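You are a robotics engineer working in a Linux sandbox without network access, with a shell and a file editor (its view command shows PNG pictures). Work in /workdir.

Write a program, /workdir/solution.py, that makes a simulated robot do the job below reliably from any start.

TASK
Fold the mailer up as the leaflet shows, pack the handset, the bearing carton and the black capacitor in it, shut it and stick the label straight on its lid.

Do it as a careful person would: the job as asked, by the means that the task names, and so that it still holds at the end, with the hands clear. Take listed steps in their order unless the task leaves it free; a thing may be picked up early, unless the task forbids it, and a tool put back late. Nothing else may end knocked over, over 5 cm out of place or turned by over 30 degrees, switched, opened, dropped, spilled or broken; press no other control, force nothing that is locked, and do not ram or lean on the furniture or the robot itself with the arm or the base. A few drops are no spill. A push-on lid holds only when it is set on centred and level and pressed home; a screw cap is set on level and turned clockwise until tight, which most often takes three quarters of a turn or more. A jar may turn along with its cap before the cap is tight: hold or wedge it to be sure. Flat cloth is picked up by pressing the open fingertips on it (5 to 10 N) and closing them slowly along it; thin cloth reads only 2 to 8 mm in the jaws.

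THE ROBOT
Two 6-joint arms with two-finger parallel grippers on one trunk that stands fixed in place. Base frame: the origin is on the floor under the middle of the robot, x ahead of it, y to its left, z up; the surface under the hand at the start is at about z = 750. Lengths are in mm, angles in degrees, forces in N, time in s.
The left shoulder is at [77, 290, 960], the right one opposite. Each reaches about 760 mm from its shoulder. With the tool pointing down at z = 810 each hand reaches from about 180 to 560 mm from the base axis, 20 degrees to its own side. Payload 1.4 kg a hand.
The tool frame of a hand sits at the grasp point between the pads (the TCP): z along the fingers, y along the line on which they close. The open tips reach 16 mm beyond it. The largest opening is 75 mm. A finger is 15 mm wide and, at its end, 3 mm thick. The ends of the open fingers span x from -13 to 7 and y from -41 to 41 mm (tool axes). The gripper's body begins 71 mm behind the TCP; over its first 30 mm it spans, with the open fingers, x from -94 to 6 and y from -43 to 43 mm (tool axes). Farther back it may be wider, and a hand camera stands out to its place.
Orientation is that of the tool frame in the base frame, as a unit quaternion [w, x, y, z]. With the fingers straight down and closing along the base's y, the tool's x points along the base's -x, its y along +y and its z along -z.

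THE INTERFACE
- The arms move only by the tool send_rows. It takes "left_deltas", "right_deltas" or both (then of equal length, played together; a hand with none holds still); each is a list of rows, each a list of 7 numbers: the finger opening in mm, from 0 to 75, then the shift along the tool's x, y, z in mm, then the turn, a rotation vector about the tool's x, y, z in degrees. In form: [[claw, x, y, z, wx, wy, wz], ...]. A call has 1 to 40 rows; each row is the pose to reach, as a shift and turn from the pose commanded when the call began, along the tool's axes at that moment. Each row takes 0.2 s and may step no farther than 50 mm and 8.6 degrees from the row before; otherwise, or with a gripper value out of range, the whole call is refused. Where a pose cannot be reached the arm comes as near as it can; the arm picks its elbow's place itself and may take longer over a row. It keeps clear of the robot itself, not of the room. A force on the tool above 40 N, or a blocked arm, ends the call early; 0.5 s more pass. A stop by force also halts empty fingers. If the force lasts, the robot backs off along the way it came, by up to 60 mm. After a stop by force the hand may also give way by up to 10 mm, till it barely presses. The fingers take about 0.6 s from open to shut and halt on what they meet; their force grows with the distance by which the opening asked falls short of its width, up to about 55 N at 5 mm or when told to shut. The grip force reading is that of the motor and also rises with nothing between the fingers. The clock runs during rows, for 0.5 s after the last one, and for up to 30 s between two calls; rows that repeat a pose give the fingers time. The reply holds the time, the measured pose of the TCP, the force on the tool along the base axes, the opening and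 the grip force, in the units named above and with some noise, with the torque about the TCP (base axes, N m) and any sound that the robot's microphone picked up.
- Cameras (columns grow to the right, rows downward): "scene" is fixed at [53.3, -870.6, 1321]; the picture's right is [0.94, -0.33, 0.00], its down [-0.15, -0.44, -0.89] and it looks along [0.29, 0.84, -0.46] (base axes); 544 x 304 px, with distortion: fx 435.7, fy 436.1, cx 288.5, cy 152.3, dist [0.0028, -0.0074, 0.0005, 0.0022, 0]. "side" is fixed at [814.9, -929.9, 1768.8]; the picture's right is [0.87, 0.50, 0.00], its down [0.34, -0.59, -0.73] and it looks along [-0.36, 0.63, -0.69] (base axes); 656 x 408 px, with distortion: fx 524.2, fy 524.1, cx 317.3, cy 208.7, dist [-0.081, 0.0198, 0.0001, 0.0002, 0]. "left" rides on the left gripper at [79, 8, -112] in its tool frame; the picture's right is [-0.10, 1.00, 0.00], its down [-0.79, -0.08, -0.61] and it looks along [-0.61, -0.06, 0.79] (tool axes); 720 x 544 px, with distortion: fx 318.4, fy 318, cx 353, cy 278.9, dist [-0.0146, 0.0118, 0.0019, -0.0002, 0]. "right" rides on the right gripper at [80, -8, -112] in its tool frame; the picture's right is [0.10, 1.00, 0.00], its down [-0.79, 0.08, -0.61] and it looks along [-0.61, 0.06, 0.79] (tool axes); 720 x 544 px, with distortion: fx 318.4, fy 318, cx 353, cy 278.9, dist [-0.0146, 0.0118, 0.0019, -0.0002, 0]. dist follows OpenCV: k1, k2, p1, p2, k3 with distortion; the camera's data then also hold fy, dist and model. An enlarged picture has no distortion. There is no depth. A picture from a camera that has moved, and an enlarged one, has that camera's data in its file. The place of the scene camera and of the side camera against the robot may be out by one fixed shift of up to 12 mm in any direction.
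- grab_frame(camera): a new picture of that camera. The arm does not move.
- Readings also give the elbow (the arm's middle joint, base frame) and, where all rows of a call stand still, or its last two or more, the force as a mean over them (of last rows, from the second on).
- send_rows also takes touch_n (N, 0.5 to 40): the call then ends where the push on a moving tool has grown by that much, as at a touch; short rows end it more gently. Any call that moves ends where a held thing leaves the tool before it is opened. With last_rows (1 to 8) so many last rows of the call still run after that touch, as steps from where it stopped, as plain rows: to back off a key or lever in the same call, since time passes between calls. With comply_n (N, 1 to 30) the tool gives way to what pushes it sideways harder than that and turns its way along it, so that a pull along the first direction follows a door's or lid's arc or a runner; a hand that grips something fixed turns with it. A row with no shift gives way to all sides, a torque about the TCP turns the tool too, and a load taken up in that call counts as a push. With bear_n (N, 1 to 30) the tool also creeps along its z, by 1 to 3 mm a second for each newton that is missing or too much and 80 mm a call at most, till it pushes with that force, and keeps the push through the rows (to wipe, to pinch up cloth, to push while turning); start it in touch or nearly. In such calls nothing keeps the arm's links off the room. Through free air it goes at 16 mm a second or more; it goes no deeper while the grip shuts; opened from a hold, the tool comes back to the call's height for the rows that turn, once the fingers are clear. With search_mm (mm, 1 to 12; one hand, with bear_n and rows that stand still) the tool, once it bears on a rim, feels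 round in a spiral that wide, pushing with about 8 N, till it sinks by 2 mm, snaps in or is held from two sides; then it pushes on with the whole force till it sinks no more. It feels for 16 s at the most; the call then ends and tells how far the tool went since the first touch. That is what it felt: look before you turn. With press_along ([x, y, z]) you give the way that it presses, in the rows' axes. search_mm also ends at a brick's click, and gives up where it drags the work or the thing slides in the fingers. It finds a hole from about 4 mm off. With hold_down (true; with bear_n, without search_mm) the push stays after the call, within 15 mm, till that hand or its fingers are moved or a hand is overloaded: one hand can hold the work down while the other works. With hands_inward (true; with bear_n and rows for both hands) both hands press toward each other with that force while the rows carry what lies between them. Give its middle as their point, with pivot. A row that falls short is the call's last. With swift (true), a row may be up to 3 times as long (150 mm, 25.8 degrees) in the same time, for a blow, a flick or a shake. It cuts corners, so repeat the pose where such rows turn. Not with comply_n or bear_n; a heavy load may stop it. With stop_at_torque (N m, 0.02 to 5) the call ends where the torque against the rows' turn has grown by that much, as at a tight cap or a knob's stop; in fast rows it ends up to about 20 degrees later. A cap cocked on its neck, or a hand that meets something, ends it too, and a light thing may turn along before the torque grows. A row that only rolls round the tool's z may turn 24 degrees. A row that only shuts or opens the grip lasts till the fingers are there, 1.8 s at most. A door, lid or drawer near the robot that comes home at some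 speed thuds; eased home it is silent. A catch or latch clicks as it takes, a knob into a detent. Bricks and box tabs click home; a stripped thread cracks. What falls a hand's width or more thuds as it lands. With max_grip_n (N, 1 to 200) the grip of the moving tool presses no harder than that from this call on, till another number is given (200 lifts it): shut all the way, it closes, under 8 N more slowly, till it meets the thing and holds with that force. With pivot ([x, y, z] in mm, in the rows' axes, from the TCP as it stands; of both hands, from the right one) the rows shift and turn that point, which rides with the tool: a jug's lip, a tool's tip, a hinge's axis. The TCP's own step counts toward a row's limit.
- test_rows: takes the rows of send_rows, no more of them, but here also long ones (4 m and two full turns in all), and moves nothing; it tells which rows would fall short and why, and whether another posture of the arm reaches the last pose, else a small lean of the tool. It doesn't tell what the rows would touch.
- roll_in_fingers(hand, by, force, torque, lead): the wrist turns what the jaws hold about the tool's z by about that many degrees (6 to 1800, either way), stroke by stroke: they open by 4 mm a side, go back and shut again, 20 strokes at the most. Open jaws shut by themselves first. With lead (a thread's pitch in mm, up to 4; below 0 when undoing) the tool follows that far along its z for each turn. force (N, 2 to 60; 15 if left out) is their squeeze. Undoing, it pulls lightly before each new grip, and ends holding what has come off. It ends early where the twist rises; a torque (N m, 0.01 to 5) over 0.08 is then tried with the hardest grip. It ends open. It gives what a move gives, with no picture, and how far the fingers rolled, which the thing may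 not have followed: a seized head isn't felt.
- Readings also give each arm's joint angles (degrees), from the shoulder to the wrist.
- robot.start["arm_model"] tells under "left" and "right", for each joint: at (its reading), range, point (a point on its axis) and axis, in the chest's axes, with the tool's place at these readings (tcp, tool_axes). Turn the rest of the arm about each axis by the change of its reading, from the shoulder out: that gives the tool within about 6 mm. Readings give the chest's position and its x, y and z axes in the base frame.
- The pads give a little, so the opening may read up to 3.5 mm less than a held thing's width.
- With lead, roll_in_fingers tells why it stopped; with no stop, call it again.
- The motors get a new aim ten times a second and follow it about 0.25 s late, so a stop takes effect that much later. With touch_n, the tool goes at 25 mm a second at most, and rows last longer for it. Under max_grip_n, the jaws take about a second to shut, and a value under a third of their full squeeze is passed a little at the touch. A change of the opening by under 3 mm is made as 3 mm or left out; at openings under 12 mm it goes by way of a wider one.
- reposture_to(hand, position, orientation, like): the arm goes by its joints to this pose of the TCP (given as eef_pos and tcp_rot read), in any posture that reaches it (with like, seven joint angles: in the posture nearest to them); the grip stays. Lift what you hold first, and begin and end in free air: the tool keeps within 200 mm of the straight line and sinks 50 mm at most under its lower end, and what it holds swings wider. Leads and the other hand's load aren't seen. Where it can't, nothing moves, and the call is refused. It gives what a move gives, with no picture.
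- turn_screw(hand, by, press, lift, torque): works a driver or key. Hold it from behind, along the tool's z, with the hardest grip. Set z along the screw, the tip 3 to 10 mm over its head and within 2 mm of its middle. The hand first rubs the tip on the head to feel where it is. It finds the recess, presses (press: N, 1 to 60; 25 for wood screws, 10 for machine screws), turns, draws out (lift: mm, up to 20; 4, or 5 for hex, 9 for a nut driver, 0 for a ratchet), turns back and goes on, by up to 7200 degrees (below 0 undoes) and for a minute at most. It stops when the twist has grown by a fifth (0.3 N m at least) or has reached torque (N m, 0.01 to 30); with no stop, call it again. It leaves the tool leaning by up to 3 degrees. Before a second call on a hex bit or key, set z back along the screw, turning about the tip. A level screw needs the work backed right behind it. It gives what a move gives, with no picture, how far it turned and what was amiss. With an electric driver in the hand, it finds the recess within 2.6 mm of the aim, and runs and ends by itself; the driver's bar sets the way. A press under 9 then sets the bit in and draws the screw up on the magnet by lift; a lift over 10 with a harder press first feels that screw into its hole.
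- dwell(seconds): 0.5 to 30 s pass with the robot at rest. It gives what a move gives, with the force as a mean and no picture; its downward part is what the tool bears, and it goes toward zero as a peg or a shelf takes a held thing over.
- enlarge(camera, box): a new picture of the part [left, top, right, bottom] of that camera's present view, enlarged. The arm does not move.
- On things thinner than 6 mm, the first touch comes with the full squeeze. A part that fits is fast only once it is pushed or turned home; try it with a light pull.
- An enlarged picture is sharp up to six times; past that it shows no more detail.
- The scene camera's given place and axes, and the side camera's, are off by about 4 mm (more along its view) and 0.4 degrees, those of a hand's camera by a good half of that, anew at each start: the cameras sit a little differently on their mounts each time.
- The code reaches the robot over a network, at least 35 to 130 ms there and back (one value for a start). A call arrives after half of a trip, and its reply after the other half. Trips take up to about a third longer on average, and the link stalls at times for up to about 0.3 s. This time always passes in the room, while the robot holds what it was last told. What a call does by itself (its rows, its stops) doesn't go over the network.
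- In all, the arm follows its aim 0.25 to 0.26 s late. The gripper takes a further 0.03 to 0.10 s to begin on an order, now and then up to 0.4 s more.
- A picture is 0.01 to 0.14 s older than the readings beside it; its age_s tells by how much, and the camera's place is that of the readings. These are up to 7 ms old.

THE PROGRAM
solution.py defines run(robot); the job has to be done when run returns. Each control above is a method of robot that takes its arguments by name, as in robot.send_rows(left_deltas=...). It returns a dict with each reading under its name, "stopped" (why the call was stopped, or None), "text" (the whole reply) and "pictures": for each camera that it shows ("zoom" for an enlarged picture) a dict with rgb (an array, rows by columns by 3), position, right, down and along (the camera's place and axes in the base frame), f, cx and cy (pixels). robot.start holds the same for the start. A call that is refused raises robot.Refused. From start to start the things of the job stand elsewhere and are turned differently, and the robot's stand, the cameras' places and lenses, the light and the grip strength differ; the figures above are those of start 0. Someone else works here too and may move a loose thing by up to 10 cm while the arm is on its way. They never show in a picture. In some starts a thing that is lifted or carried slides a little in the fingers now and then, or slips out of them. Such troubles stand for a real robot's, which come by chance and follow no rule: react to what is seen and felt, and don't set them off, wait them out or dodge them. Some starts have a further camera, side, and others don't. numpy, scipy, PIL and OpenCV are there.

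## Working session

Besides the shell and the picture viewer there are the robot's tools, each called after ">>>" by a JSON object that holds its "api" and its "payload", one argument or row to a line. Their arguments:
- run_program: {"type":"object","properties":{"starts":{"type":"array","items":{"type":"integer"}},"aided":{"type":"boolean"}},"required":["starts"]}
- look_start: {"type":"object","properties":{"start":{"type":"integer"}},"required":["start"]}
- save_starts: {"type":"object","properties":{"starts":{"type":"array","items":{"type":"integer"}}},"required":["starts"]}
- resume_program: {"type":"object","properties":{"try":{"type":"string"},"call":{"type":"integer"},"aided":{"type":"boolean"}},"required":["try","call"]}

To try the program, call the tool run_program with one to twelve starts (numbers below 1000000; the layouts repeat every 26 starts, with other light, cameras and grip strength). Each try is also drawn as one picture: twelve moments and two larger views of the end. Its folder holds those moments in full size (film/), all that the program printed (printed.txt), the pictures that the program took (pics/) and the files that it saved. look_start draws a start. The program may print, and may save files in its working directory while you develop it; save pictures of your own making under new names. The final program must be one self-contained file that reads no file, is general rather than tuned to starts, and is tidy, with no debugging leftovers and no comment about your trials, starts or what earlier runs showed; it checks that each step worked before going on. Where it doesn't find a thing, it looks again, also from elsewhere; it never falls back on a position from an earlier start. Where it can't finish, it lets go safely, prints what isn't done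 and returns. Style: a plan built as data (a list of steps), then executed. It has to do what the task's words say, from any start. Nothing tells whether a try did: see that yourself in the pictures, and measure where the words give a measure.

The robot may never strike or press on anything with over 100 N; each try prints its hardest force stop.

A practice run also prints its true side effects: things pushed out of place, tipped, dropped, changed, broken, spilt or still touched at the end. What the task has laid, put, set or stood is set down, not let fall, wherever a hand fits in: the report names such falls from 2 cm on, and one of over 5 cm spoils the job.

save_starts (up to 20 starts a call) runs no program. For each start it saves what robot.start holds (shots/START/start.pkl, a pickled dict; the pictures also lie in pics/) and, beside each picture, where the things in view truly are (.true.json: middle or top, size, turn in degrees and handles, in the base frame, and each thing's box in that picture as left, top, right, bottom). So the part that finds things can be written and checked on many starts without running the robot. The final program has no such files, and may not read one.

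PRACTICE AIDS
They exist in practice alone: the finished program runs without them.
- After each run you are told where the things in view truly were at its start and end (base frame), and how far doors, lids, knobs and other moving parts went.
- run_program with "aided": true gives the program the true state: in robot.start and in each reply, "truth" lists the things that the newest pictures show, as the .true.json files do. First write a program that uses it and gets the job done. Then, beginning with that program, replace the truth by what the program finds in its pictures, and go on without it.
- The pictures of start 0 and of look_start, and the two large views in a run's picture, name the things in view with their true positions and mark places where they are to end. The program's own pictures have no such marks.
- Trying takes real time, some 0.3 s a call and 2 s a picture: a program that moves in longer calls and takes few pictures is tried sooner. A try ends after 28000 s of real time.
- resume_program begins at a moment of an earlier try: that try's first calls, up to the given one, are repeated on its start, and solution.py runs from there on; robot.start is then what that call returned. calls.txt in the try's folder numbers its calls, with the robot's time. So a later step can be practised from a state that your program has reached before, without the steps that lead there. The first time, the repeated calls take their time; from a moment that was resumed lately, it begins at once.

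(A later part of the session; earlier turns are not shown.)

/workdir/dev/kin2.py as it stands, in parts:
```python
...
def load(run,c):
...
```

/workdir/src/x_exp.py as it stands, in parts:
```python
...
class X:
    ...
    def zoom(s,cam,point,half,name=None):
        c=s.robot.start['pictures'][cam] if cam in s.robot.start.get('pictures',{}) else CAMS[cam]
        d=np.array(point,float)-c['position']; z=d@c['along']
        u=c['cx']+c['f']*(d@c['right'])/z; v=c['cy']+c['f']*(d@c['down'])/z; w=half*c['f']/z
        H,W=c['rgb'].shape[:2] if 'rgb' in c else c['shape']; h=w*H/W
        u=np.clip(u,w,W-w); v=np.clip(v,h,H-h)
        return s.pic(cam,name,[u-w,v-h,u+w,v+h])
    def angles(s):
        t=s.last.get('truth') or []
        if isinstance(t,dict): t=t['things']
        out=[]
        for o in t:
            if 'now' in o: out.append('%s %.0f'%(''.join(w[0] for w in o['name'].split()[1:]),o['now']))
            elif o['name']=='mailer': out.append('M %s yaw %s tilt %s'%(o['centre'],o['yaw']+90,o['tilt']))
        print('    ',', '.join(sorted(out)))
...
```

```bash
mkdir -p /workdir/sol && cd /workdir/sol && cat > 10_geometry.py <<'E'
"""Fold the mailer, pack it, shut it and label it.

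The arms are first calibrated against the flat blank. Every crease is then folded well past
its place, so that it springs back to where it belongs and no hand has to hold it there.
Lengths are in mm, angles in degrees, forces in N; a pose is a 4 x 4 matrix in the base frame.
"""
from functools import lru_cache
from itertools import product

import cv2
import numpy as np
from scipy.ndimage import map_coordinates
from scipy.optimize import least_squares
from scipy.spatial import ConvexHull
from scipy.spatial.transform import Rotation


class Trouble(Exception):
    """A step did not work."""


# ---------------------------------------------------------------------------- geometry

DOWN = np.diag([-1.0, 1.0, -1.0])
UP = np.array([0.0, 0.0, 1.0])


def rx(deg):
    c, s = np.cos(np.radians(deg)), np.sin(np.radians(deg))
    return np.array([[1, 0, 0], [0, c, -s], [0, s, c]])


def ry(deg):
    c, s = np.cos(np.radians(deg)), np.sin(np.radians(deg))
    return np.array([[c, 0, s], [0, 1, 0], [-s, 0, c]])


def rz(deg):
    c, s = np.cos(np.radians(deg)), np.sin(np.radians(deg))
    return np.array([[c, -s, 0], [s, c, 0], [0, 0, 1]])


def turn(vector):
    return cv2.Rodrigues(np.radians(np.asarray(vector, float)))[0]


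def turn_vector(matrix):
    return Rotation.from_matrix(matrix).as_rotvec(degrees=True)


def unit(v):
    return np.asarray(v, float) / np.linalg.norm(v)


def wrap(deg, period=360):
    return (deg + period / 2) % period - period / 2


def pose(position=(0, 0, 0), rotation=None):
    T = np.eye(4)
    T[:3, 3] = position
    if rotation is not None:
        T[:3, :3] = rotation
    return T


def about(point, rotation):
    """The motion that turns about a point."""
    return pose(np.asarray(point, float) - rotation @ point, rotation)


def inv(T):
    return pose(-T[:3, :3].T @ T[:3, 3], T[:3, :3].T)


def apply(T, points):
    return np.asarray(points, float) @ T[:3, :3].T + T[:3, 3]


def yaw_of(T):
    return np.degrees(np.arctan2(T[1, 0], T[0, 0]))


def blend(A, B, t):
    w = turn_vector(A[:3, :3].T @ B[:3, :3])
    return pose(A[:3, 3] + t * (B[:3, 3] - A[:3, 3]), A[:3, :3] @ turn(w * t))


def gap(A, B):
    """Distance and angle between two poses."""
    cosine = (np.trace(A[:3, :3].T @ B[:3, :3]) - 1) / 2
    return np.linalg.norm(B[:3, 3] - A[:3, 3]), np.degrees(np.arccos(np.clip(cosine, -1, 1)))


def aim(heading, lean, spin):
    """Fingers that lean from straight down toward a heading, spun about their own axis."""
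    return rz(heading) @ ry(-lean) @ rz(spin) @ DOWN


def corners(xs, ys, zs):
    return np.array(list(product(xs, ys, zs)), float)


def spaced(a, b, step):
    return np.linspace(a, b, int(np.ceil(np.linalg.norm(np.subtract(b, a)) / step)) + 1)


def block_cloud(xs, ys, zs, step):
    """Points on the faces of a block."""
    points = corners(spaced(*xs, step), spaced(*ys, step), spaced(*zs, step))
    return points[(np.isclose(points, points.min(0)) | np.isclose(points, points.max(0))).any(1)]


def inside(outline, points):
    """Which of the 2-d points lie in the polygon."""
    a, b = outline[:, None, :], np.roll(outline, -1, 0)[:, None, :]
    x, y = points[:, 0], points[:, 1]
    dy = b[..., 1] - a[..., 1]
    cross = a[..., 0] + (y - a[..., 1]) * (b[..., 0] - a[..., 0]) / np.where(dy == 0, 1e-9, dy)
    return (((a[..., 1] > y) != (b[..., 1] > y)) & (x < cross)).sum(0) % 2 == 1


def climb(score, start, steps, halvings):
    """Pattern search for the highest score."""
    best, steps = np.array(start, float), np.array(steps, float)
    top = score(best)
    for _ in range(halvings):
        for _ in range(8):
            before = top
            for step in np.vstack([np.diag(steps), -np.diag(steps)]):
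                value = score(best + step)
                if value > top:
                    best, top = best + step, value
            if top == before:
                break
        steps = steps / 2
    return best, top
E
cat > 20_arm.py <<'E'
# ---------------------------------------------------------------------------- the arms' build

HANDS = ('left', 'right')
SIGN = {'left': 1, 'right': -1}
OTHER = {'left': 'right', 'right': 'left'}
JOINT_RANGE = np.array([[-148, 173], [-88, 118], [22, 175], [-88, 88], [2, 178], [-118, 118]], float)
STIFFNESS = np.array([80, 80, 80, 30, 15, 10.0])           # N m per radian
FRICTION = np.array([0.2, 0.75, 0.52, 0.34, 0.34, 0.32])   # degrees by which a joint trails
SAG = np.array([0, 0.04, 0.12, 0.4, 0.3, 0.2])             # degrees per N m that no reading shows
MASSES = ((1.47, (0, 0, 132)), (0.98, (125, 0, 55)), (0.47, (0, 0, -40)), (0.4, (0, 0, -20)), (0.7, (-40, 0, -100)))
TIP = np.array([-1.0, 0.0, 14.0])
FINGER = ((0, 12.6, 3), (40, 43, 8), (53, 53, 13), (71, 99, 21), (87, 99, 25))   # height, width, thickness


def link_frames(hand, q):
    """Frames of the turret, upper arm, forearm, wrist link, roll motor and tool."""
    s = SIGN[hand]
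    turret = pose((60, 300 * s, 960), rz(-s * q[0]))
    upper = turret @ pose((20, 0, 0), ry(q[1]))
    fore = upper @ pose((0, 0, 264), ry(q[2] - 90))
    wrist = fore @ pose((245, 0, 60), ry(q[3] - 90))
    motor = wrist @ pose((0, 0, -74), rx(s * (q[4] - 90)))
    tool = motor @ pose(rotation=rz(s * q[5])) @ pose((-44, 0, -166.3), DOWN)
    return turret, upper, fore, wrist, motor, tool


def forward(hand, q):
    return link_frames(hand, q)[-1]


def inverse(hand, T):
    """Joint angles for a tool pose; the elbow is stretched where the pose is too far away."""
    s = SIGN[hand]
    w = apply(T, (-44, 0, -166.3)) - (60, 300 * s, 960)
    yaw = np.degrees(np.arctan2(w[1], w[0]))
    M = rz(-yaw) @ T[:3, :3] @ DOWN
    pitch = np.arctan2(M[0, 2], M[2, 2])
    side = np.degrees(np.arcsin(min(1, max(-1, -M[1, 2]))))
    roll = np.degrees(np.arctan2(M[1, 0], M[1, 1]))
    r = np.hypot(w[0], w[1]) - 20 + 74 * np.sin(pitch)
    z = w[2] + 74 * np.cos(pitch)
    fore = np.hypot(245, 60)
    c = min(1, max(-1, (r * r + z * z - 264 ** 2 - fore ** 2) / (2 * 264 * fore)))
    bend = np.arccos(c)
    q2 = np.degrees(np.arctan2(r, z) - np.arctan2(fore * np.sin(bend), 264 + fore * c))
    q3 = np.degrees(bend + np.arctan2(60, 245))
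    return np.array([-s * yaw, q2, q3, 180 + np.degrees(pitch) - q2 - q3, 90 + s * side, s * roll])


def joint_margin(q):
    return min((q - JOINT_RANGE[:, 0]).min(), (JOINT_RANGE[:, 1] - q).min())


def joint_axes(hand, frames):
    """Direction of, and a point on, each joint's axis."""
    turret, upper, fore, wrist, motor, _ = frames
    s = SIGN[hand]
    axes = [-s * UP, upper[:3, 1], fore[:3, 1], wrist[:3, 1], s * motor[:3, 0], s * motor[:3, 2]]
    return np.array(axes), np.array([F[:3, 3] for F in (turret, upper, fore, wrist, motor, motor)])


def joint_torques(hand, q, force):
    """What each joint must give, in N m, for the fingertips to push with a force."""
    frames = link_frames(hand, q)
    axes, origins = joint_axes(hand, frames)
    return (np.cross(apply(frames[-1], TIP) - origins, force) * axes).sum(1) / 1000


def sag(hand, q):
    """How far the arm's own weight bends each joint."""
    frames = link_frames(hand, q)
    axes, origins = joint_axes(hand, frames)
    mass = np.array([0] + [m for m, _ in MASSES])
    centres = np.array([(0, 0, 0)] + [apply(F, c) for F, (_, c) in zip(frames[1:], MASSES)])
    arms = np.triu(np.ones((6, 6))) * mass
    levers = arms @ centres - arms.sum(1)[:, None] * origins
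    return SAG * 9.81e-3 * (levers[:, 0] * axes[:, 1] - levers[:, 1] * axes[:, 0])


class Shape:
    """A union of convex parts."""

    def __init__(self, parts):
        hulls = [np.unique(ConvexHull(part).equations.round(4), axis=0) for part in parts]
        self.parts = parts
        self.planes = np.vstack(hulls).astype(np.float32)
        self.starts = np.cumsum([0] + [len(hull) for hull in hulls[:-1]])
        self.vertices = np.vstack(parts)
        self.cloud = np.unique(np.vstack([
            spaced(part[i], part[j], 14) for part in parts for face in ConvexHull(part).simplices
            for i, j in zip(face, np.roll(face, 1))]) // 9 * 9 + 4.5, axis=0)

    def distances(self, points):
        beyond = self.planes[:, :3] @ points.T.astype(np.float32) + self.planes[:, 3:]
        return np.maximum.reduceat(beyond, self.starts).min(0)


@lru_cache(maxsize=None)
def hand_shape(opening):
    """The gripper with its camera, in the tool frame."""
    parts = []
    for s in (1, -1):
        cuts = [corners((5 - width, 5), (s * opening / 2, s * (opening / 2 + thick)), (16 - height,))
                for height, width, thick in FINGER]
        parts += [np.vstack(pair) for pair in zip(cuts, cuts[1:])]
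    ring = [rz(a) @ (33, 0, 0) for a in range(0, 360, 45)]
    parts.append(corners((-94, 6), (-46, 46), (-71, -101)))
    parts.append(np.array([p + (-44, 0, z) for p in ring for z in (-101, -196)]))
    parts.append(corners((-15, 70), (-10, 10), (-104, -120)))
    parts.append(corners((62, 99), (-22, 22), (-93, -131)))
    return Shape(parts)


def link_spheres(frames):
    """Centres of spheres of 40 mm radius that cover the wrist and the forearm."""
    fore, wrist, motor = (F[:3, 3] for F in frames[2:5])
    return np.vstack([np.linspace(motor, wrist, 3), np.linspace(wrist, fore, 7)[1:]])


class Arm:
    """One arm: how its readings err, what it was told and where it is."""

    def __init__(self, hand):
        self.hand = hand
        self.errors = np.zeros(17)      # joint zeros, foot shift, foot tilt, camera shift, camera turn
        self.mount = np.eye(4)
        self.joints = np.zeros(6)
        self.command = np.eye(4)
        self.goal = np.zeros(6)
        self.lead = np.zeros(6)
        self.heading = np.zeros(6)
        self.opening = 75.0
        self.width = 75.0
        self.force = np.zeros(3)

    def foot(self):
        return pose(self.errors[6:9], rx(self.errors[9]) @ ry(self.errors[10]))

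    def frames(self, q):
        """True link frames at these readings."""
        foot = self.foot()
        return [foot @ F for F in link_frames(self.hand, q + self.errors[:6] + sag(self.hand, q))]

    def tool(self, q=None):
        return self.frames(self.joints if q is None else q)[-1]

    def tip(self):
        return apply(self.tool(), TIP)

    def camera(self, q=None):
        return self.tool(q) @ pose(self.errors[11:14]) @ self.mount @ pose(rotation=turn(self.errors[14:17]))

    def readings_for(self, T):
        """The joint readings at which the tool truly has this pose."""
        q = inverse(self.hand, inv(self.foot()) @ T) - self.errors[:6]
        return q - sag(self.hand, q)

    def shape(self, opening=None):
        return hand_shape(int(np.ceil((self.opening if opening is None else opening) / 5) * 5))

    def cloud(self, q=None):
        frames = self.frames(self.joints if q is None else q)
        shell = corners((-23, 23), (-23, 23), (-23, 23))
        return np.vstack([apply(frames[-1], self.shape().cloud)] + [shell + c for c in link_spheres(frames)])
E
cat > 30_mailer.py <<'E'
# ---------------------------------------------------------------------------- the mailer's build

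BOARD_Z = 762.0
CARD = 1.6
SIDES = {'left': 1, 'right': -1}


def mirrored(points):
    return [(x, -y) for x, y in points[::-1]]


def build_panels():
    """The flat blank, x toward the lid: name -> (parent, point on the crease, fold axis, outline)."""
    notch = [(-118 + 10.5 * np.sin(a), -10.5 * np.cos(a)) for a in np.linspace(0, np.pi, 7)]
    corner = [(263 + 22 * np.sin(a), 51 + 22 * np.cos(a)) for a in np.linspace(0, np.pi / 2, 5)]
    ear = [(58, 83.3), (58.2, 131), (62.1, 135), (101, 135), (114.8, 110.6), (116.4, 83.3)]
    wing = [(121, 77.5), (121.7, 86.4), (125.6, 96), (131.3, 104.1), (139, 111.8), (152.5, 121.8),
            (166.7, 130.8), (204.8, 130.8), (223.3, 77.5)]
    panels = {
        'floor': (None, (0, 0), (0, 0), [(-56, -86), (-56, 86), (56, 86), (56, -86)]),
        'front': ('floor', (-56, 0), (0, 1), [(-56, 83.3), (-56, -83.3), (-118, -83.3)] + notch + [(-118, 83.3)]),
        'back': ('floor', (56, 0), (0, -1), [(56, -83.3), (56, 83.3), (118, 83.3), (118, -83.3)]),
        'lid': ('back', (118, 0), (0, -1), [(118, -77.5), (118, 77.5), (228.3, 77.5), (228.3, -77.5)]),
        'tuck': ('lid', (228.3, 0), (0, -1), [(228.3, -73), (228.3, 73)] + corner + mirrored(corner)),
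    }
    for side, s in SIDES.items():
        for name, parent, crease, outline in (
                ('front ear', 'front', 83.3, [(-x, y) for x, y in ear[::-1]]),
                ('back ear', 'back', 83.3, ear),
                ('outer', 'floor', 86, [(-57, 86), (-57, 147.6), (57, 147.6), (57, 86)]),
                ('top', side + ' outer', 147.8, [(-53.7, 147.8), (-53.7, 152.6), (53.7, 152.6), (53.7, 147.8)]),
                ('inner', side + ' top', 152.6, [(-53.7, 152.6), (-51, 212.6), (51, 212.6), (53.7, 152.6)]),
                ('wing', 'lid', 77.5, wing)):
            panels[f'{side} {name}'] = (parent, (0, s * crease), (s, 0), outline if s > 0 else mirrored(outline))
    return {name: (parent, np.array([*point, 0.0]), np.array([*axis, 0.0]), np.array(outline, float))
            for name, (parent, point, axis, outline) in panels.items()}


PANELS = build_panels()
OUTLINES = {name: np.c_[panel[3], np.zeros(len(panel[3]))] for name, panel in PANELS.items()}
CREASES = [name for name in PANELS if name != 'floor']


def lineage(name):
    """The creases between the floor and a panel."""
    return [] if name == 'floor' else lineage(PANELS[name][0]) + [name]


@lru_cache(maxsize=None)
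def panel_edges(name):
    """Points along a panel's outline and the outward direction at each."""
    outline = PANELS[name][3]
    points, outward = [], []
    for a, b in zip(outline, np.roll(outline, -1, 0)):
        count = int(np.linalg.norm(b - a) / 5)
        if count:
            normal = unit((a[1] - b[1], b[0] - a[0]))
            if inside(outline, ((a + b) / 2 + 0.3 * normal)[None])[0]:
                normal = -normal
            points += [(*(a + (b - a) * (k + 0.5) / count), 0) for k in range(count)]
            outward += [(*normal, 0)] * count
    return np.array(points), np.array(outward)


@lru_cache(maxsize=None)
def panel_cloud(name):
    outline = PANELS[name][3]
    low, high = outline.min(0), outline.max(0)
    grid = corners(np.arange(low[0] + 6, high[0], 11), np.arange(low[1] + 6, high[1], 11), (0,)).reshape(-1, 3)
    return np.vstack([OUTLINES[name], panel_edges(name)[0], grid[inside(outline, grid)]])


class Mailer:
    """Where the mailer's floor is and how far each crease is folded."""

    def __init__(self, floor, angles=None):
        self.floor = floor
        self.angles = {name: 0.0 for name in CREASES} | (angles or {})
        self.poses = {'floor': floor}
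        for name in CREASES:
            parent, point, axis, _ = PANELS[name]
            self.poses[name] = self.poses[parent] @ about(point, turn(axis * self.angles[name]))

    def folded(self, angles):
        return Mailer(self.floor, self.angles | angles)

    def moved(self, motion):
        return Mailer(motion @ self.floor, self.angles)

    def point(self, panel, x, y, z=0.0):
        """A point given in the coordinates of the flat blank; z is on the inner face."""
        return apply(self.poses[panel], (x, y, z))

    def hinge(self, name):
        _, point, axis, _ = PANELS[name]
        return apply(self.poses[name], point), self.poses[name][:3, :3] @ axis

    def yaw(self):
        return yaw_of(self.floor)

    def cloud(self, without=()):
        return np.vstack([apply(T, panel_cloud(name)) for name, T in self.poses.items() if name not in without])

    def hits(self, eye, points):
        """How far along each sight line, as a share of the way to its point, each panel is met."""
        shares = np.full((len(PANELS), len(points)), np.inf)
        for k, (name, T) in enumerate(self.poses.items()):
            start, ends = apply(inv(T), eye), apply(inv(T), points)
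            share = start[2] / (start[2] - ends[:, 2] + 1e-9)
            met = inside(PANELS[name][3], start + share[:, None] * (ends - start)) & (share > 0)
            shares[k, met] = share[met]
        return shares


def lying(x, y, yaw):
    return pose((x, y, BOARD_Z + CARD / 2), rz(yaw))
E
cat > 40_vision.py <<'E'
# ---------------------------------------------------------------------------- pictures

BOARD_TINT = np.array([-0.29, 0.07])    # log(red / green), log(green / blue)
MAP_X, MAP_Y = (60, 900), (-620, 620)


def camera_pose(picture):
    axes = np.array([picture['right'], picture['down'], picture['along']]).T
    return pose(picture['position'], Rotation.from_matrix(axes).as_matrix())


class View:
    """A picture, its camera, and which pixels show card, board, white, blue and black."""

    def __init__(self, picture, camera=None, doubt=(1.0, 0.2)):
        self.camera = camera_pose(picture) if camera is None else camera
        self.doubt = doubt
        self.focal = np.array([picture['f'], picture.get('fy', picture['f'])])
        self.centre = np.array([picture['cx'], picture['cy']])
        self.lens = picture.get('dist', np.zeros(5))
        self.rgb = cv2.GaussianBlur(picture['rgb'].astype(np.float32), (0, 0), 0.7)
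        self.size = np.array(self.rgb.shape[1::-1])
        self.clear = np.ones(self.rgb.shape[:2], np.uint8)
        logs = np.log(self.rgb + 4)
        tint = logs[..., :2] - logs[..., 1:]
        bright = self.rgb[..., 1]
        green = (tint[..., 0] < -0.18) & (abs(tint[..., 1] - BOARD_TINT[1]) < 0.17) & (bright > 50)
        level = 108.0
        if green.mean() > 0.02:
            tint -= np.median(tint[green], axis=0) - BOARD_TINT
            level = np.median(bright[green])
        a, b = tint[..., 0], tint[..., 1]
        self.card = (a + b > 0.22) & (a > 0) & (bright > 0.4 * level)
        self.board = (a < -0.15) & (abs(b - BOARD_TINT[1]) < 0.2) & (bright > 0.35 * level)
        self.white = (abs(a) < 0.13) & (abs(a + b) < 0.2) & (bright > 1.35 * level)
        self.blue = b < -0.2
        self.dark = (bright < 0.62 * level) & ~self.board & ~self.card & ~self.blue

    def project(self, points):
        """Pixels of points in the base frame; far off the picture for what is out of sight."""
        local = apply(inv(self.camera), points)
        x, y = (local[..., :2] / np.maximum(local[..., 2:], 5)).clip(-2, 2).T
        k1, k2, p1, p2 = self.lens[:4]
        r2 = x * x + y * y
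        radial = 1 + k1 * r2 + k2 * r2 * r2
        bent = np.array([x * radial + 2 * p1 * x * y + p2 * (r2 + 2 * x * x),
                         y * radial + p1 * (r2 + 2 * y * y) + 2 * p2 * x * y]).T
        return bent * self.focal + self.centre

    def sample(self, image, pixels):
        return map_coordinates(image, [pixels[..., 1], pixels[..., 0]], order=1, output=np.float32)

    def sees(self, points):
        return self.sample(self.clear, self.project(points)) > 0.99

    def hide(self, solids):
        """Leave out what these convex solids cover."""
        for solid in solids:
            if apply(inv(self.camera), solid)[:, 2].min() > 12:
                hull = cv2.convexHull(self.project(solid).round().astype(np.int32))
                cv2.fillConvexPoly(self.clear, hull, 0)
                cv2.polylines(self.clear, [hull], True, 0, 5)

    def plan(self, image, z, step):
        """An image laid onto a level plane; rows run along x and columns along y."""
        xs, ys = np.arange(*MAP_X, step), np.arange(*MAP_Y, step)
        grid = np.stack([*np.meshgrid(xs, ys, indexing='ij'), np.full((len(xs), len(ys)), z)], -1)
        pixels = self.project(grid.reshape(-1, 3)).reshape(len(xs), len(ys), 2).astype(np.float32)
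        return cv2.remap(image.astype(np.float32) * self.clear, pixels, None, cv2.INTER_LINEAR)


def find_blank(views, yaws, step=5):
    """The rough place of the flat blank, from matching its shape to what looks like card."""
    evidence = sum(v.plan(v.card * 1.0 - v.board, BOARD_Z, step) for v in views).clip(-1, 1)
    half = 330 // step
    best = (-np.inf, None)
    for yaw in yaws:
        shape = np.zeros((2 * half + 1, 2 * half + 1), np.uint8)
        for outline in OUTLINES.values():
            cells = (outline @ rz(yaw).T)[:, 1::-1] / step + half
            cv2.fillPoly(shape, [cells.round().astype(np.int32)], 1)
        template = 2.0 * shape - cv2.dilate(shape, np.ones((9, 9)))
        scores = cv2.filter2D(evidence, -1, template.astype(np.float32), borderType=cv2.BORDER_CONSTANT) / shape.sum()
        i, j = np.unravel_index(scores.argmax(), scores.shape)
        if scores[i, j] > best[0]:
            best = (scores[i, j], lying(MAP_X[0] + i * step, MAP_Y[0] + j * step, yaw))
    return best[1] if best[0] > 0.2 else None


def expected_edges(view, mailer):
    """The mailer's edges that a view should show: points, pixels, outward normals, panel, card behind."""
    eye = view.camera[:3, 3]
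    points, beyond, panels = [], [], []
    for k, (name, T) in enumerate(mailer.poses.items()):
        local, outward = panel_edges(name)
        facing = unit(apply(inv(T), eye) - local.mean(0))[2]
        if abs(facing) > 0.1:
            local = local + UP * np.sign(facing) * CARD / 2
            points.append(apply(T, local))
            beyond.append(apply(T, local + 3.5 * outward))
            panels.append(np.full(len(local), k))
    points, beyond, panels = np.vstack(points), np.vstack(beyond), np.concatenate(panels)
    keep = view.sees(points)
    points, beyond, panels = points[keep], beyond[keep], panels[keep]
    index = np.arange(len(points))
    faces = np.array([T[:3, 2] for T in mailer.poses.values()])
    shares = mailer.hits(eye, points)
    shares[panels, index] = np.inf
    behind = mailer.hits(eye, beyond)
    backed = np.isfinite(behind.min(0))
    alike = abs((faces[behind.argmin(0)] * faces[panels]).sum(1)) > 0.9
    keep = (shares.min(0) > 0.992) & ~(backed & alike)
    pixels = view.project(points)
    along = view.project(points + np.cross(beyond - points, faces[panels]) / 3.5) - pixels
    normals = along[:, ::-1] * (1, -1) / (np.linalg.norm(along, axis=1)[:, None] + 1e-9)
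    normals *= np.sign(((view.project(beyond) - pixels) * normals).sum(1))[:, None]
    return [part[keep] for part in (points, pixels, normals, panels, backed)]


def edge_strengths(view, pixels, normals, backed, offsets):
    """How much each spot along each normal looks like the edge of a panel."""
    spots = pixels[:, None] + offsets[None, :, None] * normals[:, None]
    ahead = normals[:, None] * 0.75
    jump = [view.sample(view.rgb[..., c], spots + ahead) - view.sample(view.rgb[..., c], spots - ahead) for c in range(3)]
    inner = view.sample(view.card, spots - 4 * ahead) > 0.5
    outer = view.sample(view.card, spots + 4 * ahead) > 0.5
    clear = view.sample(view.clear, spots + 4 * ahead) > 0.99
    return np.linalg.norm(jump, axis=0) * (inner & clear & (outer == backed[:, None]))


def fit_mailer(views, mailer, floor_doubt, angle_doubt, radii=(12, 8, 5, 3, 3)):
    """Fit the mailer and the cameras to the edges in the views.

    floor_doubt is (shift x, y, z, turn x, y, z); angle_doubt names the creases that may have moved.
    Returns the mailer, what doubt is left for each of those creases, and the share of edges found.
    """
    names = list(angle_doubt)
    doubt = np.r_[floor_doubt, [angle_doubt[n] for n in names], np.repeat([v.doubt for v in views], 3, axis=1).ravel()]
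    moves = np.array([[n in lineage(panel) for n in names] for panel in PANELS], float)
    total = np.zeros(len(doubt))
    for radius in radii:
        rows, misses, weights = [], [], []
        for k, view in enumerate(views):
            points, pixels, normals, panels, backed = expected_edges(view, mailer)
            offsets = np.arange(-radius, radius + 0.1, 0.5)
            strength = edge_strengths(view, pixels, normals, backed, offsets)
            peak = (np.minimum(strength, 40 + 0.2 * strength) * (1 - 0.4 * (offsets / radius) ** 2)).argmax(1)
            peak = peak.clip(1, len(offsets) - 2)
            before, top, after = (strength[np.arange(len(peak)), peak + d] for d in (-1, 0, 1))
            misses.append(offsets[peak] + (0.25 * (before - after) / np.minimum(before - 2 * top + after, -1e-3)).clip(-0.5, 0.5))
            weights.append((top > 9) * np.where(backed, 0.5, 1.0))
            pull = np.array([((view.project(points + d) - pixels) * normals).sum(1) for d in np.eye(3)]).T
            twist = lambda centre: np.radians(np.cross(points - centre, pull))
            row = np.zeros((len(points), len(doubt)))
            row[:, :6] = np.c_[pull, twist(mailer.floor[:3, 3])]
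            for i, name in enumerate(names):
                centre, axis = mailer.hinge(name)
                row[:, 6 + i] = twist(centre) @ axis * moves[panels, i]
            first = 6 + len(names) + 6 * k
            row[:, first:first + 6] = -np.c_[pull, twist(view.camera[:3, 3])]
            rows.append(row)
        rows, misses, weights = np.vstack(rows), np.concatenate(misses), np.concatenate(weights)
        step = np.zeros(len(doubt))
        for scale in np.geomspace(radius, radius / 5, 6):
            weighted = rows.T * weights / (1 + ((rows @ step - misses) / scale) ** 2) / max(1, radius / 4) ** 2
            certainty = weighted @ rows + np.diag(doubt ** -2.0)
            step = np.linalg.solve(certainty, weighted @ misses - total / doubt ** 2)
        total += step
        mailer = mailer.moved(pose(step[:3]) @ about(mailer.floor[:3, 3], turn(step[3:6])))
        mailer = mailer.folded({n: mailer.angles[n] + d for n, d in zip(names, step[6:])})
        for view, d in zip(views, step[6 + len(names):].reshape(-1, 6)):
            view.camera = pose(d[:3]) @ about(view.camera[:3, 3], turn(d[3:])) @ view.camera
    found = (weights > 0) & (abs(rows @ step - misses) < 1.5)
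    left = np.sqrt(np.diag(np.linalg.inv(certainty)))[6:]
    return mailer, dict(zip(names, left)), found.sum() / max(len(found), 100)


def fingertip_shift(views, arm):
    """How far the camera sits from its nominal mount, by where it shows the open fingertips."""
    view = views[0]
    brightest = np.max([v.rgb[..., 1] for v in views], axis=0)
    tips = np.array([(4.6, -arm.width / 2 - 1.85, 16), (4.6, arm.width / 2 + 1.85, 16)])
    expect = lambda shift: view.project(apply(view.camera @ inv(pose(shift) @ arm.mount), tips))
    seen = []
    for u, v in expect(np.zeros(3)).round().astype(int):
        window = brightest[v - 25:v + 25, u - 25:u + 25]
        ground = np.median(window[:8])
        dark = ((ground - window) / (ground - 40)).clip(0, 1)
        dark[dark < 0.25] = 0
        widths = dark.sum(1)
        row = np.argmax(widths > 2.5)
        if ground < 130 or row == 0:
            return None
        below = dark[row + 1:row + 4].sum(0)
        seen.append((u - 25 + below @ np.arange(50) / below.sum(),
                     v - 25 + row - (widths[row] - 2.5) / (widths[row] - widths[row - 1])))
    fit = least_squares(lambda shift: (expect(shift) - seen).ravel(), np.zeros(3))
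    return fit.x if abs(fit.fun).max() < 1.2 and abs(fit.x).max() < 9 else None


ARM_DOUBT = np.array([1, 1, 1, 3, 3, 3, 10, 10, 10, 0.7, 0.7, 2.5, 2.5, 2.5, 0.25, 0.25, 0.25])


def calibrate(arms, sightings, shifts, blank):
    """Fit the arms' errors and the blank's place to where the hand cameras saw themselves."""
    sightings = [(arms[hand], q, sag(hand, q), seen) for hand, q, seen in sightings]

    def misfit(x):
        floor = lying(*x[:3])
        out = [x[3:] / np.tile(ARM_DOUBT, 2)]
        for arm, errors in zip(arms.values(), x[3:].reshape(2, -1)):
            arm.errors = errors
            if shifts.get(arm.hand) is not None:
                out.append((errors[11:14] - shifts[arm.hand]) / 0.4)
        for arm, q, bend, seen in sightings:
            e = arm.errors
            camera = arm.foot() @ forward(arm.hand, q + e[:6] + bend) @ pose(e[11:14]) @ arm.mount
            off = inv(camera @ pose(rotation=turn(e[14:]))) @ floor @ seen
            out += [off[:3, 3] / 0.8, np.degrees((off - off.T)[[2, 0, 1], [1, 2, 0]]) / 2 / 0.15]
        return np.concatenate(out)

    start = np.r_[blank[:2, 3], yaw_of(blank), arms['left'].errors, arms['right'].errors]
    x = least_squares(misfit, start, loss='soft_l1', f_scale=2, max_nfev=25).x
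    return lying(*x[:3]), np.median(abs(misfit(x)[34:]))
E
cd /workdir && cat > dev/lib.py <<'E'
import glob,pickle,json,sys,time
for f in sorted(glob.glob('/workdir/sol/*.py')): exec(compile(open(f).read(),f,'exec'))
np.set_printoptions(precision=2,suppress=True,linewidth=200)
def things(s):
    T={}
    for f in glob.glob(f'/workdir/shots/{s}/pics/*.true.json'):
        for t in json.load(open(f))['things']: T[t['name']]=t
    return T
def start(s): return pickle.load(open(f'/workdir/shots/{s}/start.pkl','rb'))
def rpose(r,h):
    w,x,y,z=r[h+'_tcp_rot']; return pose(r[h+'_eef_pos'],Rotation.from_quat([x,y,z,w]).as_matrix())
def overlay(v,m,path=None):
    im=(v.rgb[:,:,::-1]*(0.6+0.4*v.clear[...,None])).clip(0,255).astype(np.uint8).copy()
    pts,px,n,pan,bk=expected_edges(v,m)
    for u,b in zip(px,bk): cv2.circle(im,(int(round(u[0]*4)),int(round(u[1]*4))),4,(255,0,0) if b else (0,0,255),-1,8,2)
    if path: cv2.imwrite(path,im)
    return im
E
cat > dev/t1.py <<'E'
exec(open('dev/lib.py').read())
for s in range(26):
    st=start(s); T=things(s)['mailer']; t=time.time()
    V={c:View(p) for c,p in st['pictures'].items()}
    o=[]
    for vs in (list(V.values()),[V['scene'],V['left'],V['right']]):
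        B=find_blank(vs,range(-180,180,5)); o.append(np.r_[B[:2,3]-T['centre'][:2],wrap(yaw_of(B)-T['yaw']-90)])
    print(s,*o,round(time.time()-t,1))
E
python3 dev/t1.py
cat > dev/t2.py <<'E'
exec(open('dev/lib.py').read())
for run,c in (('007_start0',(337,-90)),('007_start4',(437,10))):
  S=[];VV={}
  arms={h:Arm(h) for h in HANDS}; blank=lying(c[0]+12,c[1]-8,3); t=time.time()
  for h in HANDS:
    VV[h]=[]
    for i in range(26):
        p=pickle.load(open('runs/%s/%s%02d.pkl'%(run,h,i),'rb')); a=arms[h]; T=rpose(p['reading'],h); a.mount=inv(T)@camera_pose(p); a.joints=inverse(h,T)
        v=View(p,a.camera(),(25,5)); v.hide([apply(a.tool(),x) for x in a.shape().parts[:9]]); VV[h].append(v)
        B=find_blank([v],yaw_of(blank)+np.arange(-9,10,3))
        if B is None: print('none'); continue
        m,_,share=fit_mailer([v],Mailer(B),np.full(6,1e-3),{},(30,20,12,8,5,3,3))
        print('%.2f'%share,end=' ')
        if i==3: overlay(v,m,'dev/m.png')
        if share>.6: S.append((h,a.joints,inv(m.floor)@v.camera,i))
    print()
  print('time',time.time()-t)
  ref=None
  for sel in (range(26),range(7),range(7,14),range(14,21)):
    sh={h:fingertip_shift([VV[h][i] for i in sel],arms[h]) for h in HANDS}; t=time.time()
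    B,res=calibrate(arms,[s[:3] for s in S if s[3] in sel],sh,blank)
    tips=np.array([apply(inv(B)@arms[s[0]].tool(s[1]),TIP) for s in S])
    if ref is None: ref=tips
    print(B[:2,3],round(yaw_of(B),2),round(res,2),sh,'tip rms',np.sqrt(((tips-ref)**2).mean(0)),round(time.time()-t,1))
    if len(sel)==26: [print(a.errors) for a in arms.values()]
E
python3 dev/t2.py
```

```text
0 [-12.   5.   0.] [-7. 10.  0.] 0.5
1 [-2. 13.  0.] [-2.  8.  0.] 0.5
2 [-2.  0.  0.] [-2.  0.  0.] 0.5
3 [-7. -5.  0.] [-7.  5. -5.] 0.5
4 [  3. -10.   0.] [ 3. -5. -5.] 0.5
5 [-12.  10.   0.] [-7. 10.  0.] 0.5
6 [-12.  10.   0.] [-12.  15.   0.] 0.5
7 [ 6. -6. -1.] [ 6. -6. -1.] 0.5
8 [ 3. 10.  0.] [ 3. 10.  0.] 0.5
9 [8. 5. 0.] [8. 0. 0.] 0.5
10 [-5. 10. -1.] [-15.   5.  -1.] 0.5
11 [-2. 15.  0.] [-7.  5.  0.] 0.5
12 [12. -3.  1.] [17.  2.  1.] 0.5
13 [ 8. -5.  0.] [ 3. 10.  0.] 0.5
14 [8. 5. 0.] [3. 5. 0.] 0.5
15 [ 3. -5.  0.] [3. 0. 0.] 0.5
16 [ -2. -10.   0.] [ -2. -10.   0.] 0.5
17 [ 3. 15.  0.] [-2. 15.  0.] 0.5
18 [-2. 10.  0.] [-2. 15.  0.] 0.5
19 [ 3. 15.  0.] [ 3. 15.  0.] 0.5
20 [ 4. 10. -2.] [ 4. 10. -2.] 0.5
21 [8. 0. 0.] [-7.  0.  5.] 0.5
22 [ 3. -5.  0.] [ 3. -5.  0.] 0.5
23 [-5.  6.  0.] [-5.  1.  0.] 0.5
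24 [-2. 25.  0.] [-2. 35.  0.] 0.5
25 [8. 0. 0.] [ 8. 10.  0.] 0.5
0.98 0.96 0.90 0.94 0.97 0.96 0.95 0.91 0.95 0.94 0.97 0.91 0.93 0.98 0.97 0.96 0.96 0.96 0.85 0.92 0.94 0.98 0.97 0.98 0.90 0.96 
0.95 0.97 0.99 0.95 0.96 0.93 0.84 0.82 0.96 0.98 0.96 0.92 0.97 0.95 0.97 0.89 0.88 0.96 0.93 0.92 0.95 0.96 0.90 0.95 0.94 0.92 
time 6.121748447418213
[340.33 -89.4 ] -0.02 0.6 {'left': array([-2.84, -1.29,  0.03]), 'right': array([-0.58, -3.48,  0.63])} tip rms [0. 0. 0.] 2.6
[-0.1  -0.32 -0.07 -3.99  0.98 -2.3   4.22  1.05 -3.07  0.32 -1.   -2.16 -1.11 -0.03 -0.14  0.02 -0.09]
[ 0.33 -0.92 -0.06 -2.82  1.44  0.26 -4.22 -1.05 -1.29 -0.19 -0.17  0.09 -3.36  0.7   0.04 -0.08 -0.16]
[340.9  -88.65] 0.08 0.55 {'left': array([-2.93, -1.31,  0.13]), 'right': array([-0.57, -3.47,  0.94])} tip rms [0.4  0.24 0.34] 0.6
[339.79 -90.83] -0.08 0.48 {'left': array([-2.86, -1.28,  0.08]), 'right': array([-0.51, -3.47,  0.92])} tip rms [0.38 0.17 0.29] 0.8
[340.59 -89.63] -0.02 0.37 {'left': array([-2.89, -1.24,  0.07]), 'right': None} tip rms [0.31 0.39 0.56] 0.7
0.98 0.98 0.89 0.96 0.88 0.97 0.97 0.97 0.94 0.96 0.98 0.99 0.91 0.94 0.89 0.90 0.95 0.95 0.96 0.95 0.82 0.96 0.98 0.88 0.98 0.95 
0.95 0.99 0.94 0.92 0.96 0.96 0.97 0.94 0.96 0.96 0.92 0.98 0.96 0.97 0.95 0.97 0.97 0.96 0.96 0.98 0.91 0.95 0.96 0.97 0.91 0.80 
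time 5.728524923324585
[422.43   5.56] 0.22 0.51 {'left': array([ 0.34, -0.13, -3.42]), 'right': array([ 0.37,  3.07, -0.25])} tip rms [0. 0. 0.] 2.6
[-0.16 -0.46 -0.15  1.94 -1.21 -0.82  4.38 11.14 -7.72  0.81 -0.63  0.96 -0.01 -3.48  0.02 -0.03 -0.11]
[  0.3   -0.91  -0.06  -0.1    0.12  -4.4   -4.38 -11.14  -6.14  -0.48  -0.49   1.2    2.83   0.    -0.23   0.13   0.25]
[422.38   4.22] 0.18 0.41 {'left': array([ 0.33, -0.16, -3.44]), 'right': array([ 0.3 ,  3.08, -0.18])} tip rms [0.3  0.46 0.32] 0.6
[422.86   2.99] 0.19 0.4 {'left': array([ 0.25, -0.19, -3.33]), 'right': array([ 0.33,  3.05, -0.19])} tip rms [0.44 0.68 0.46] 0.8
[422.26   8.11] 0.2 0.64 {'left': array([ 0.32, -0.1 , -3.36]), 'right': array([ 0.33,  3.11, -0.3 ])} tip rms [0.38 0.3  0.43] 0.7
```

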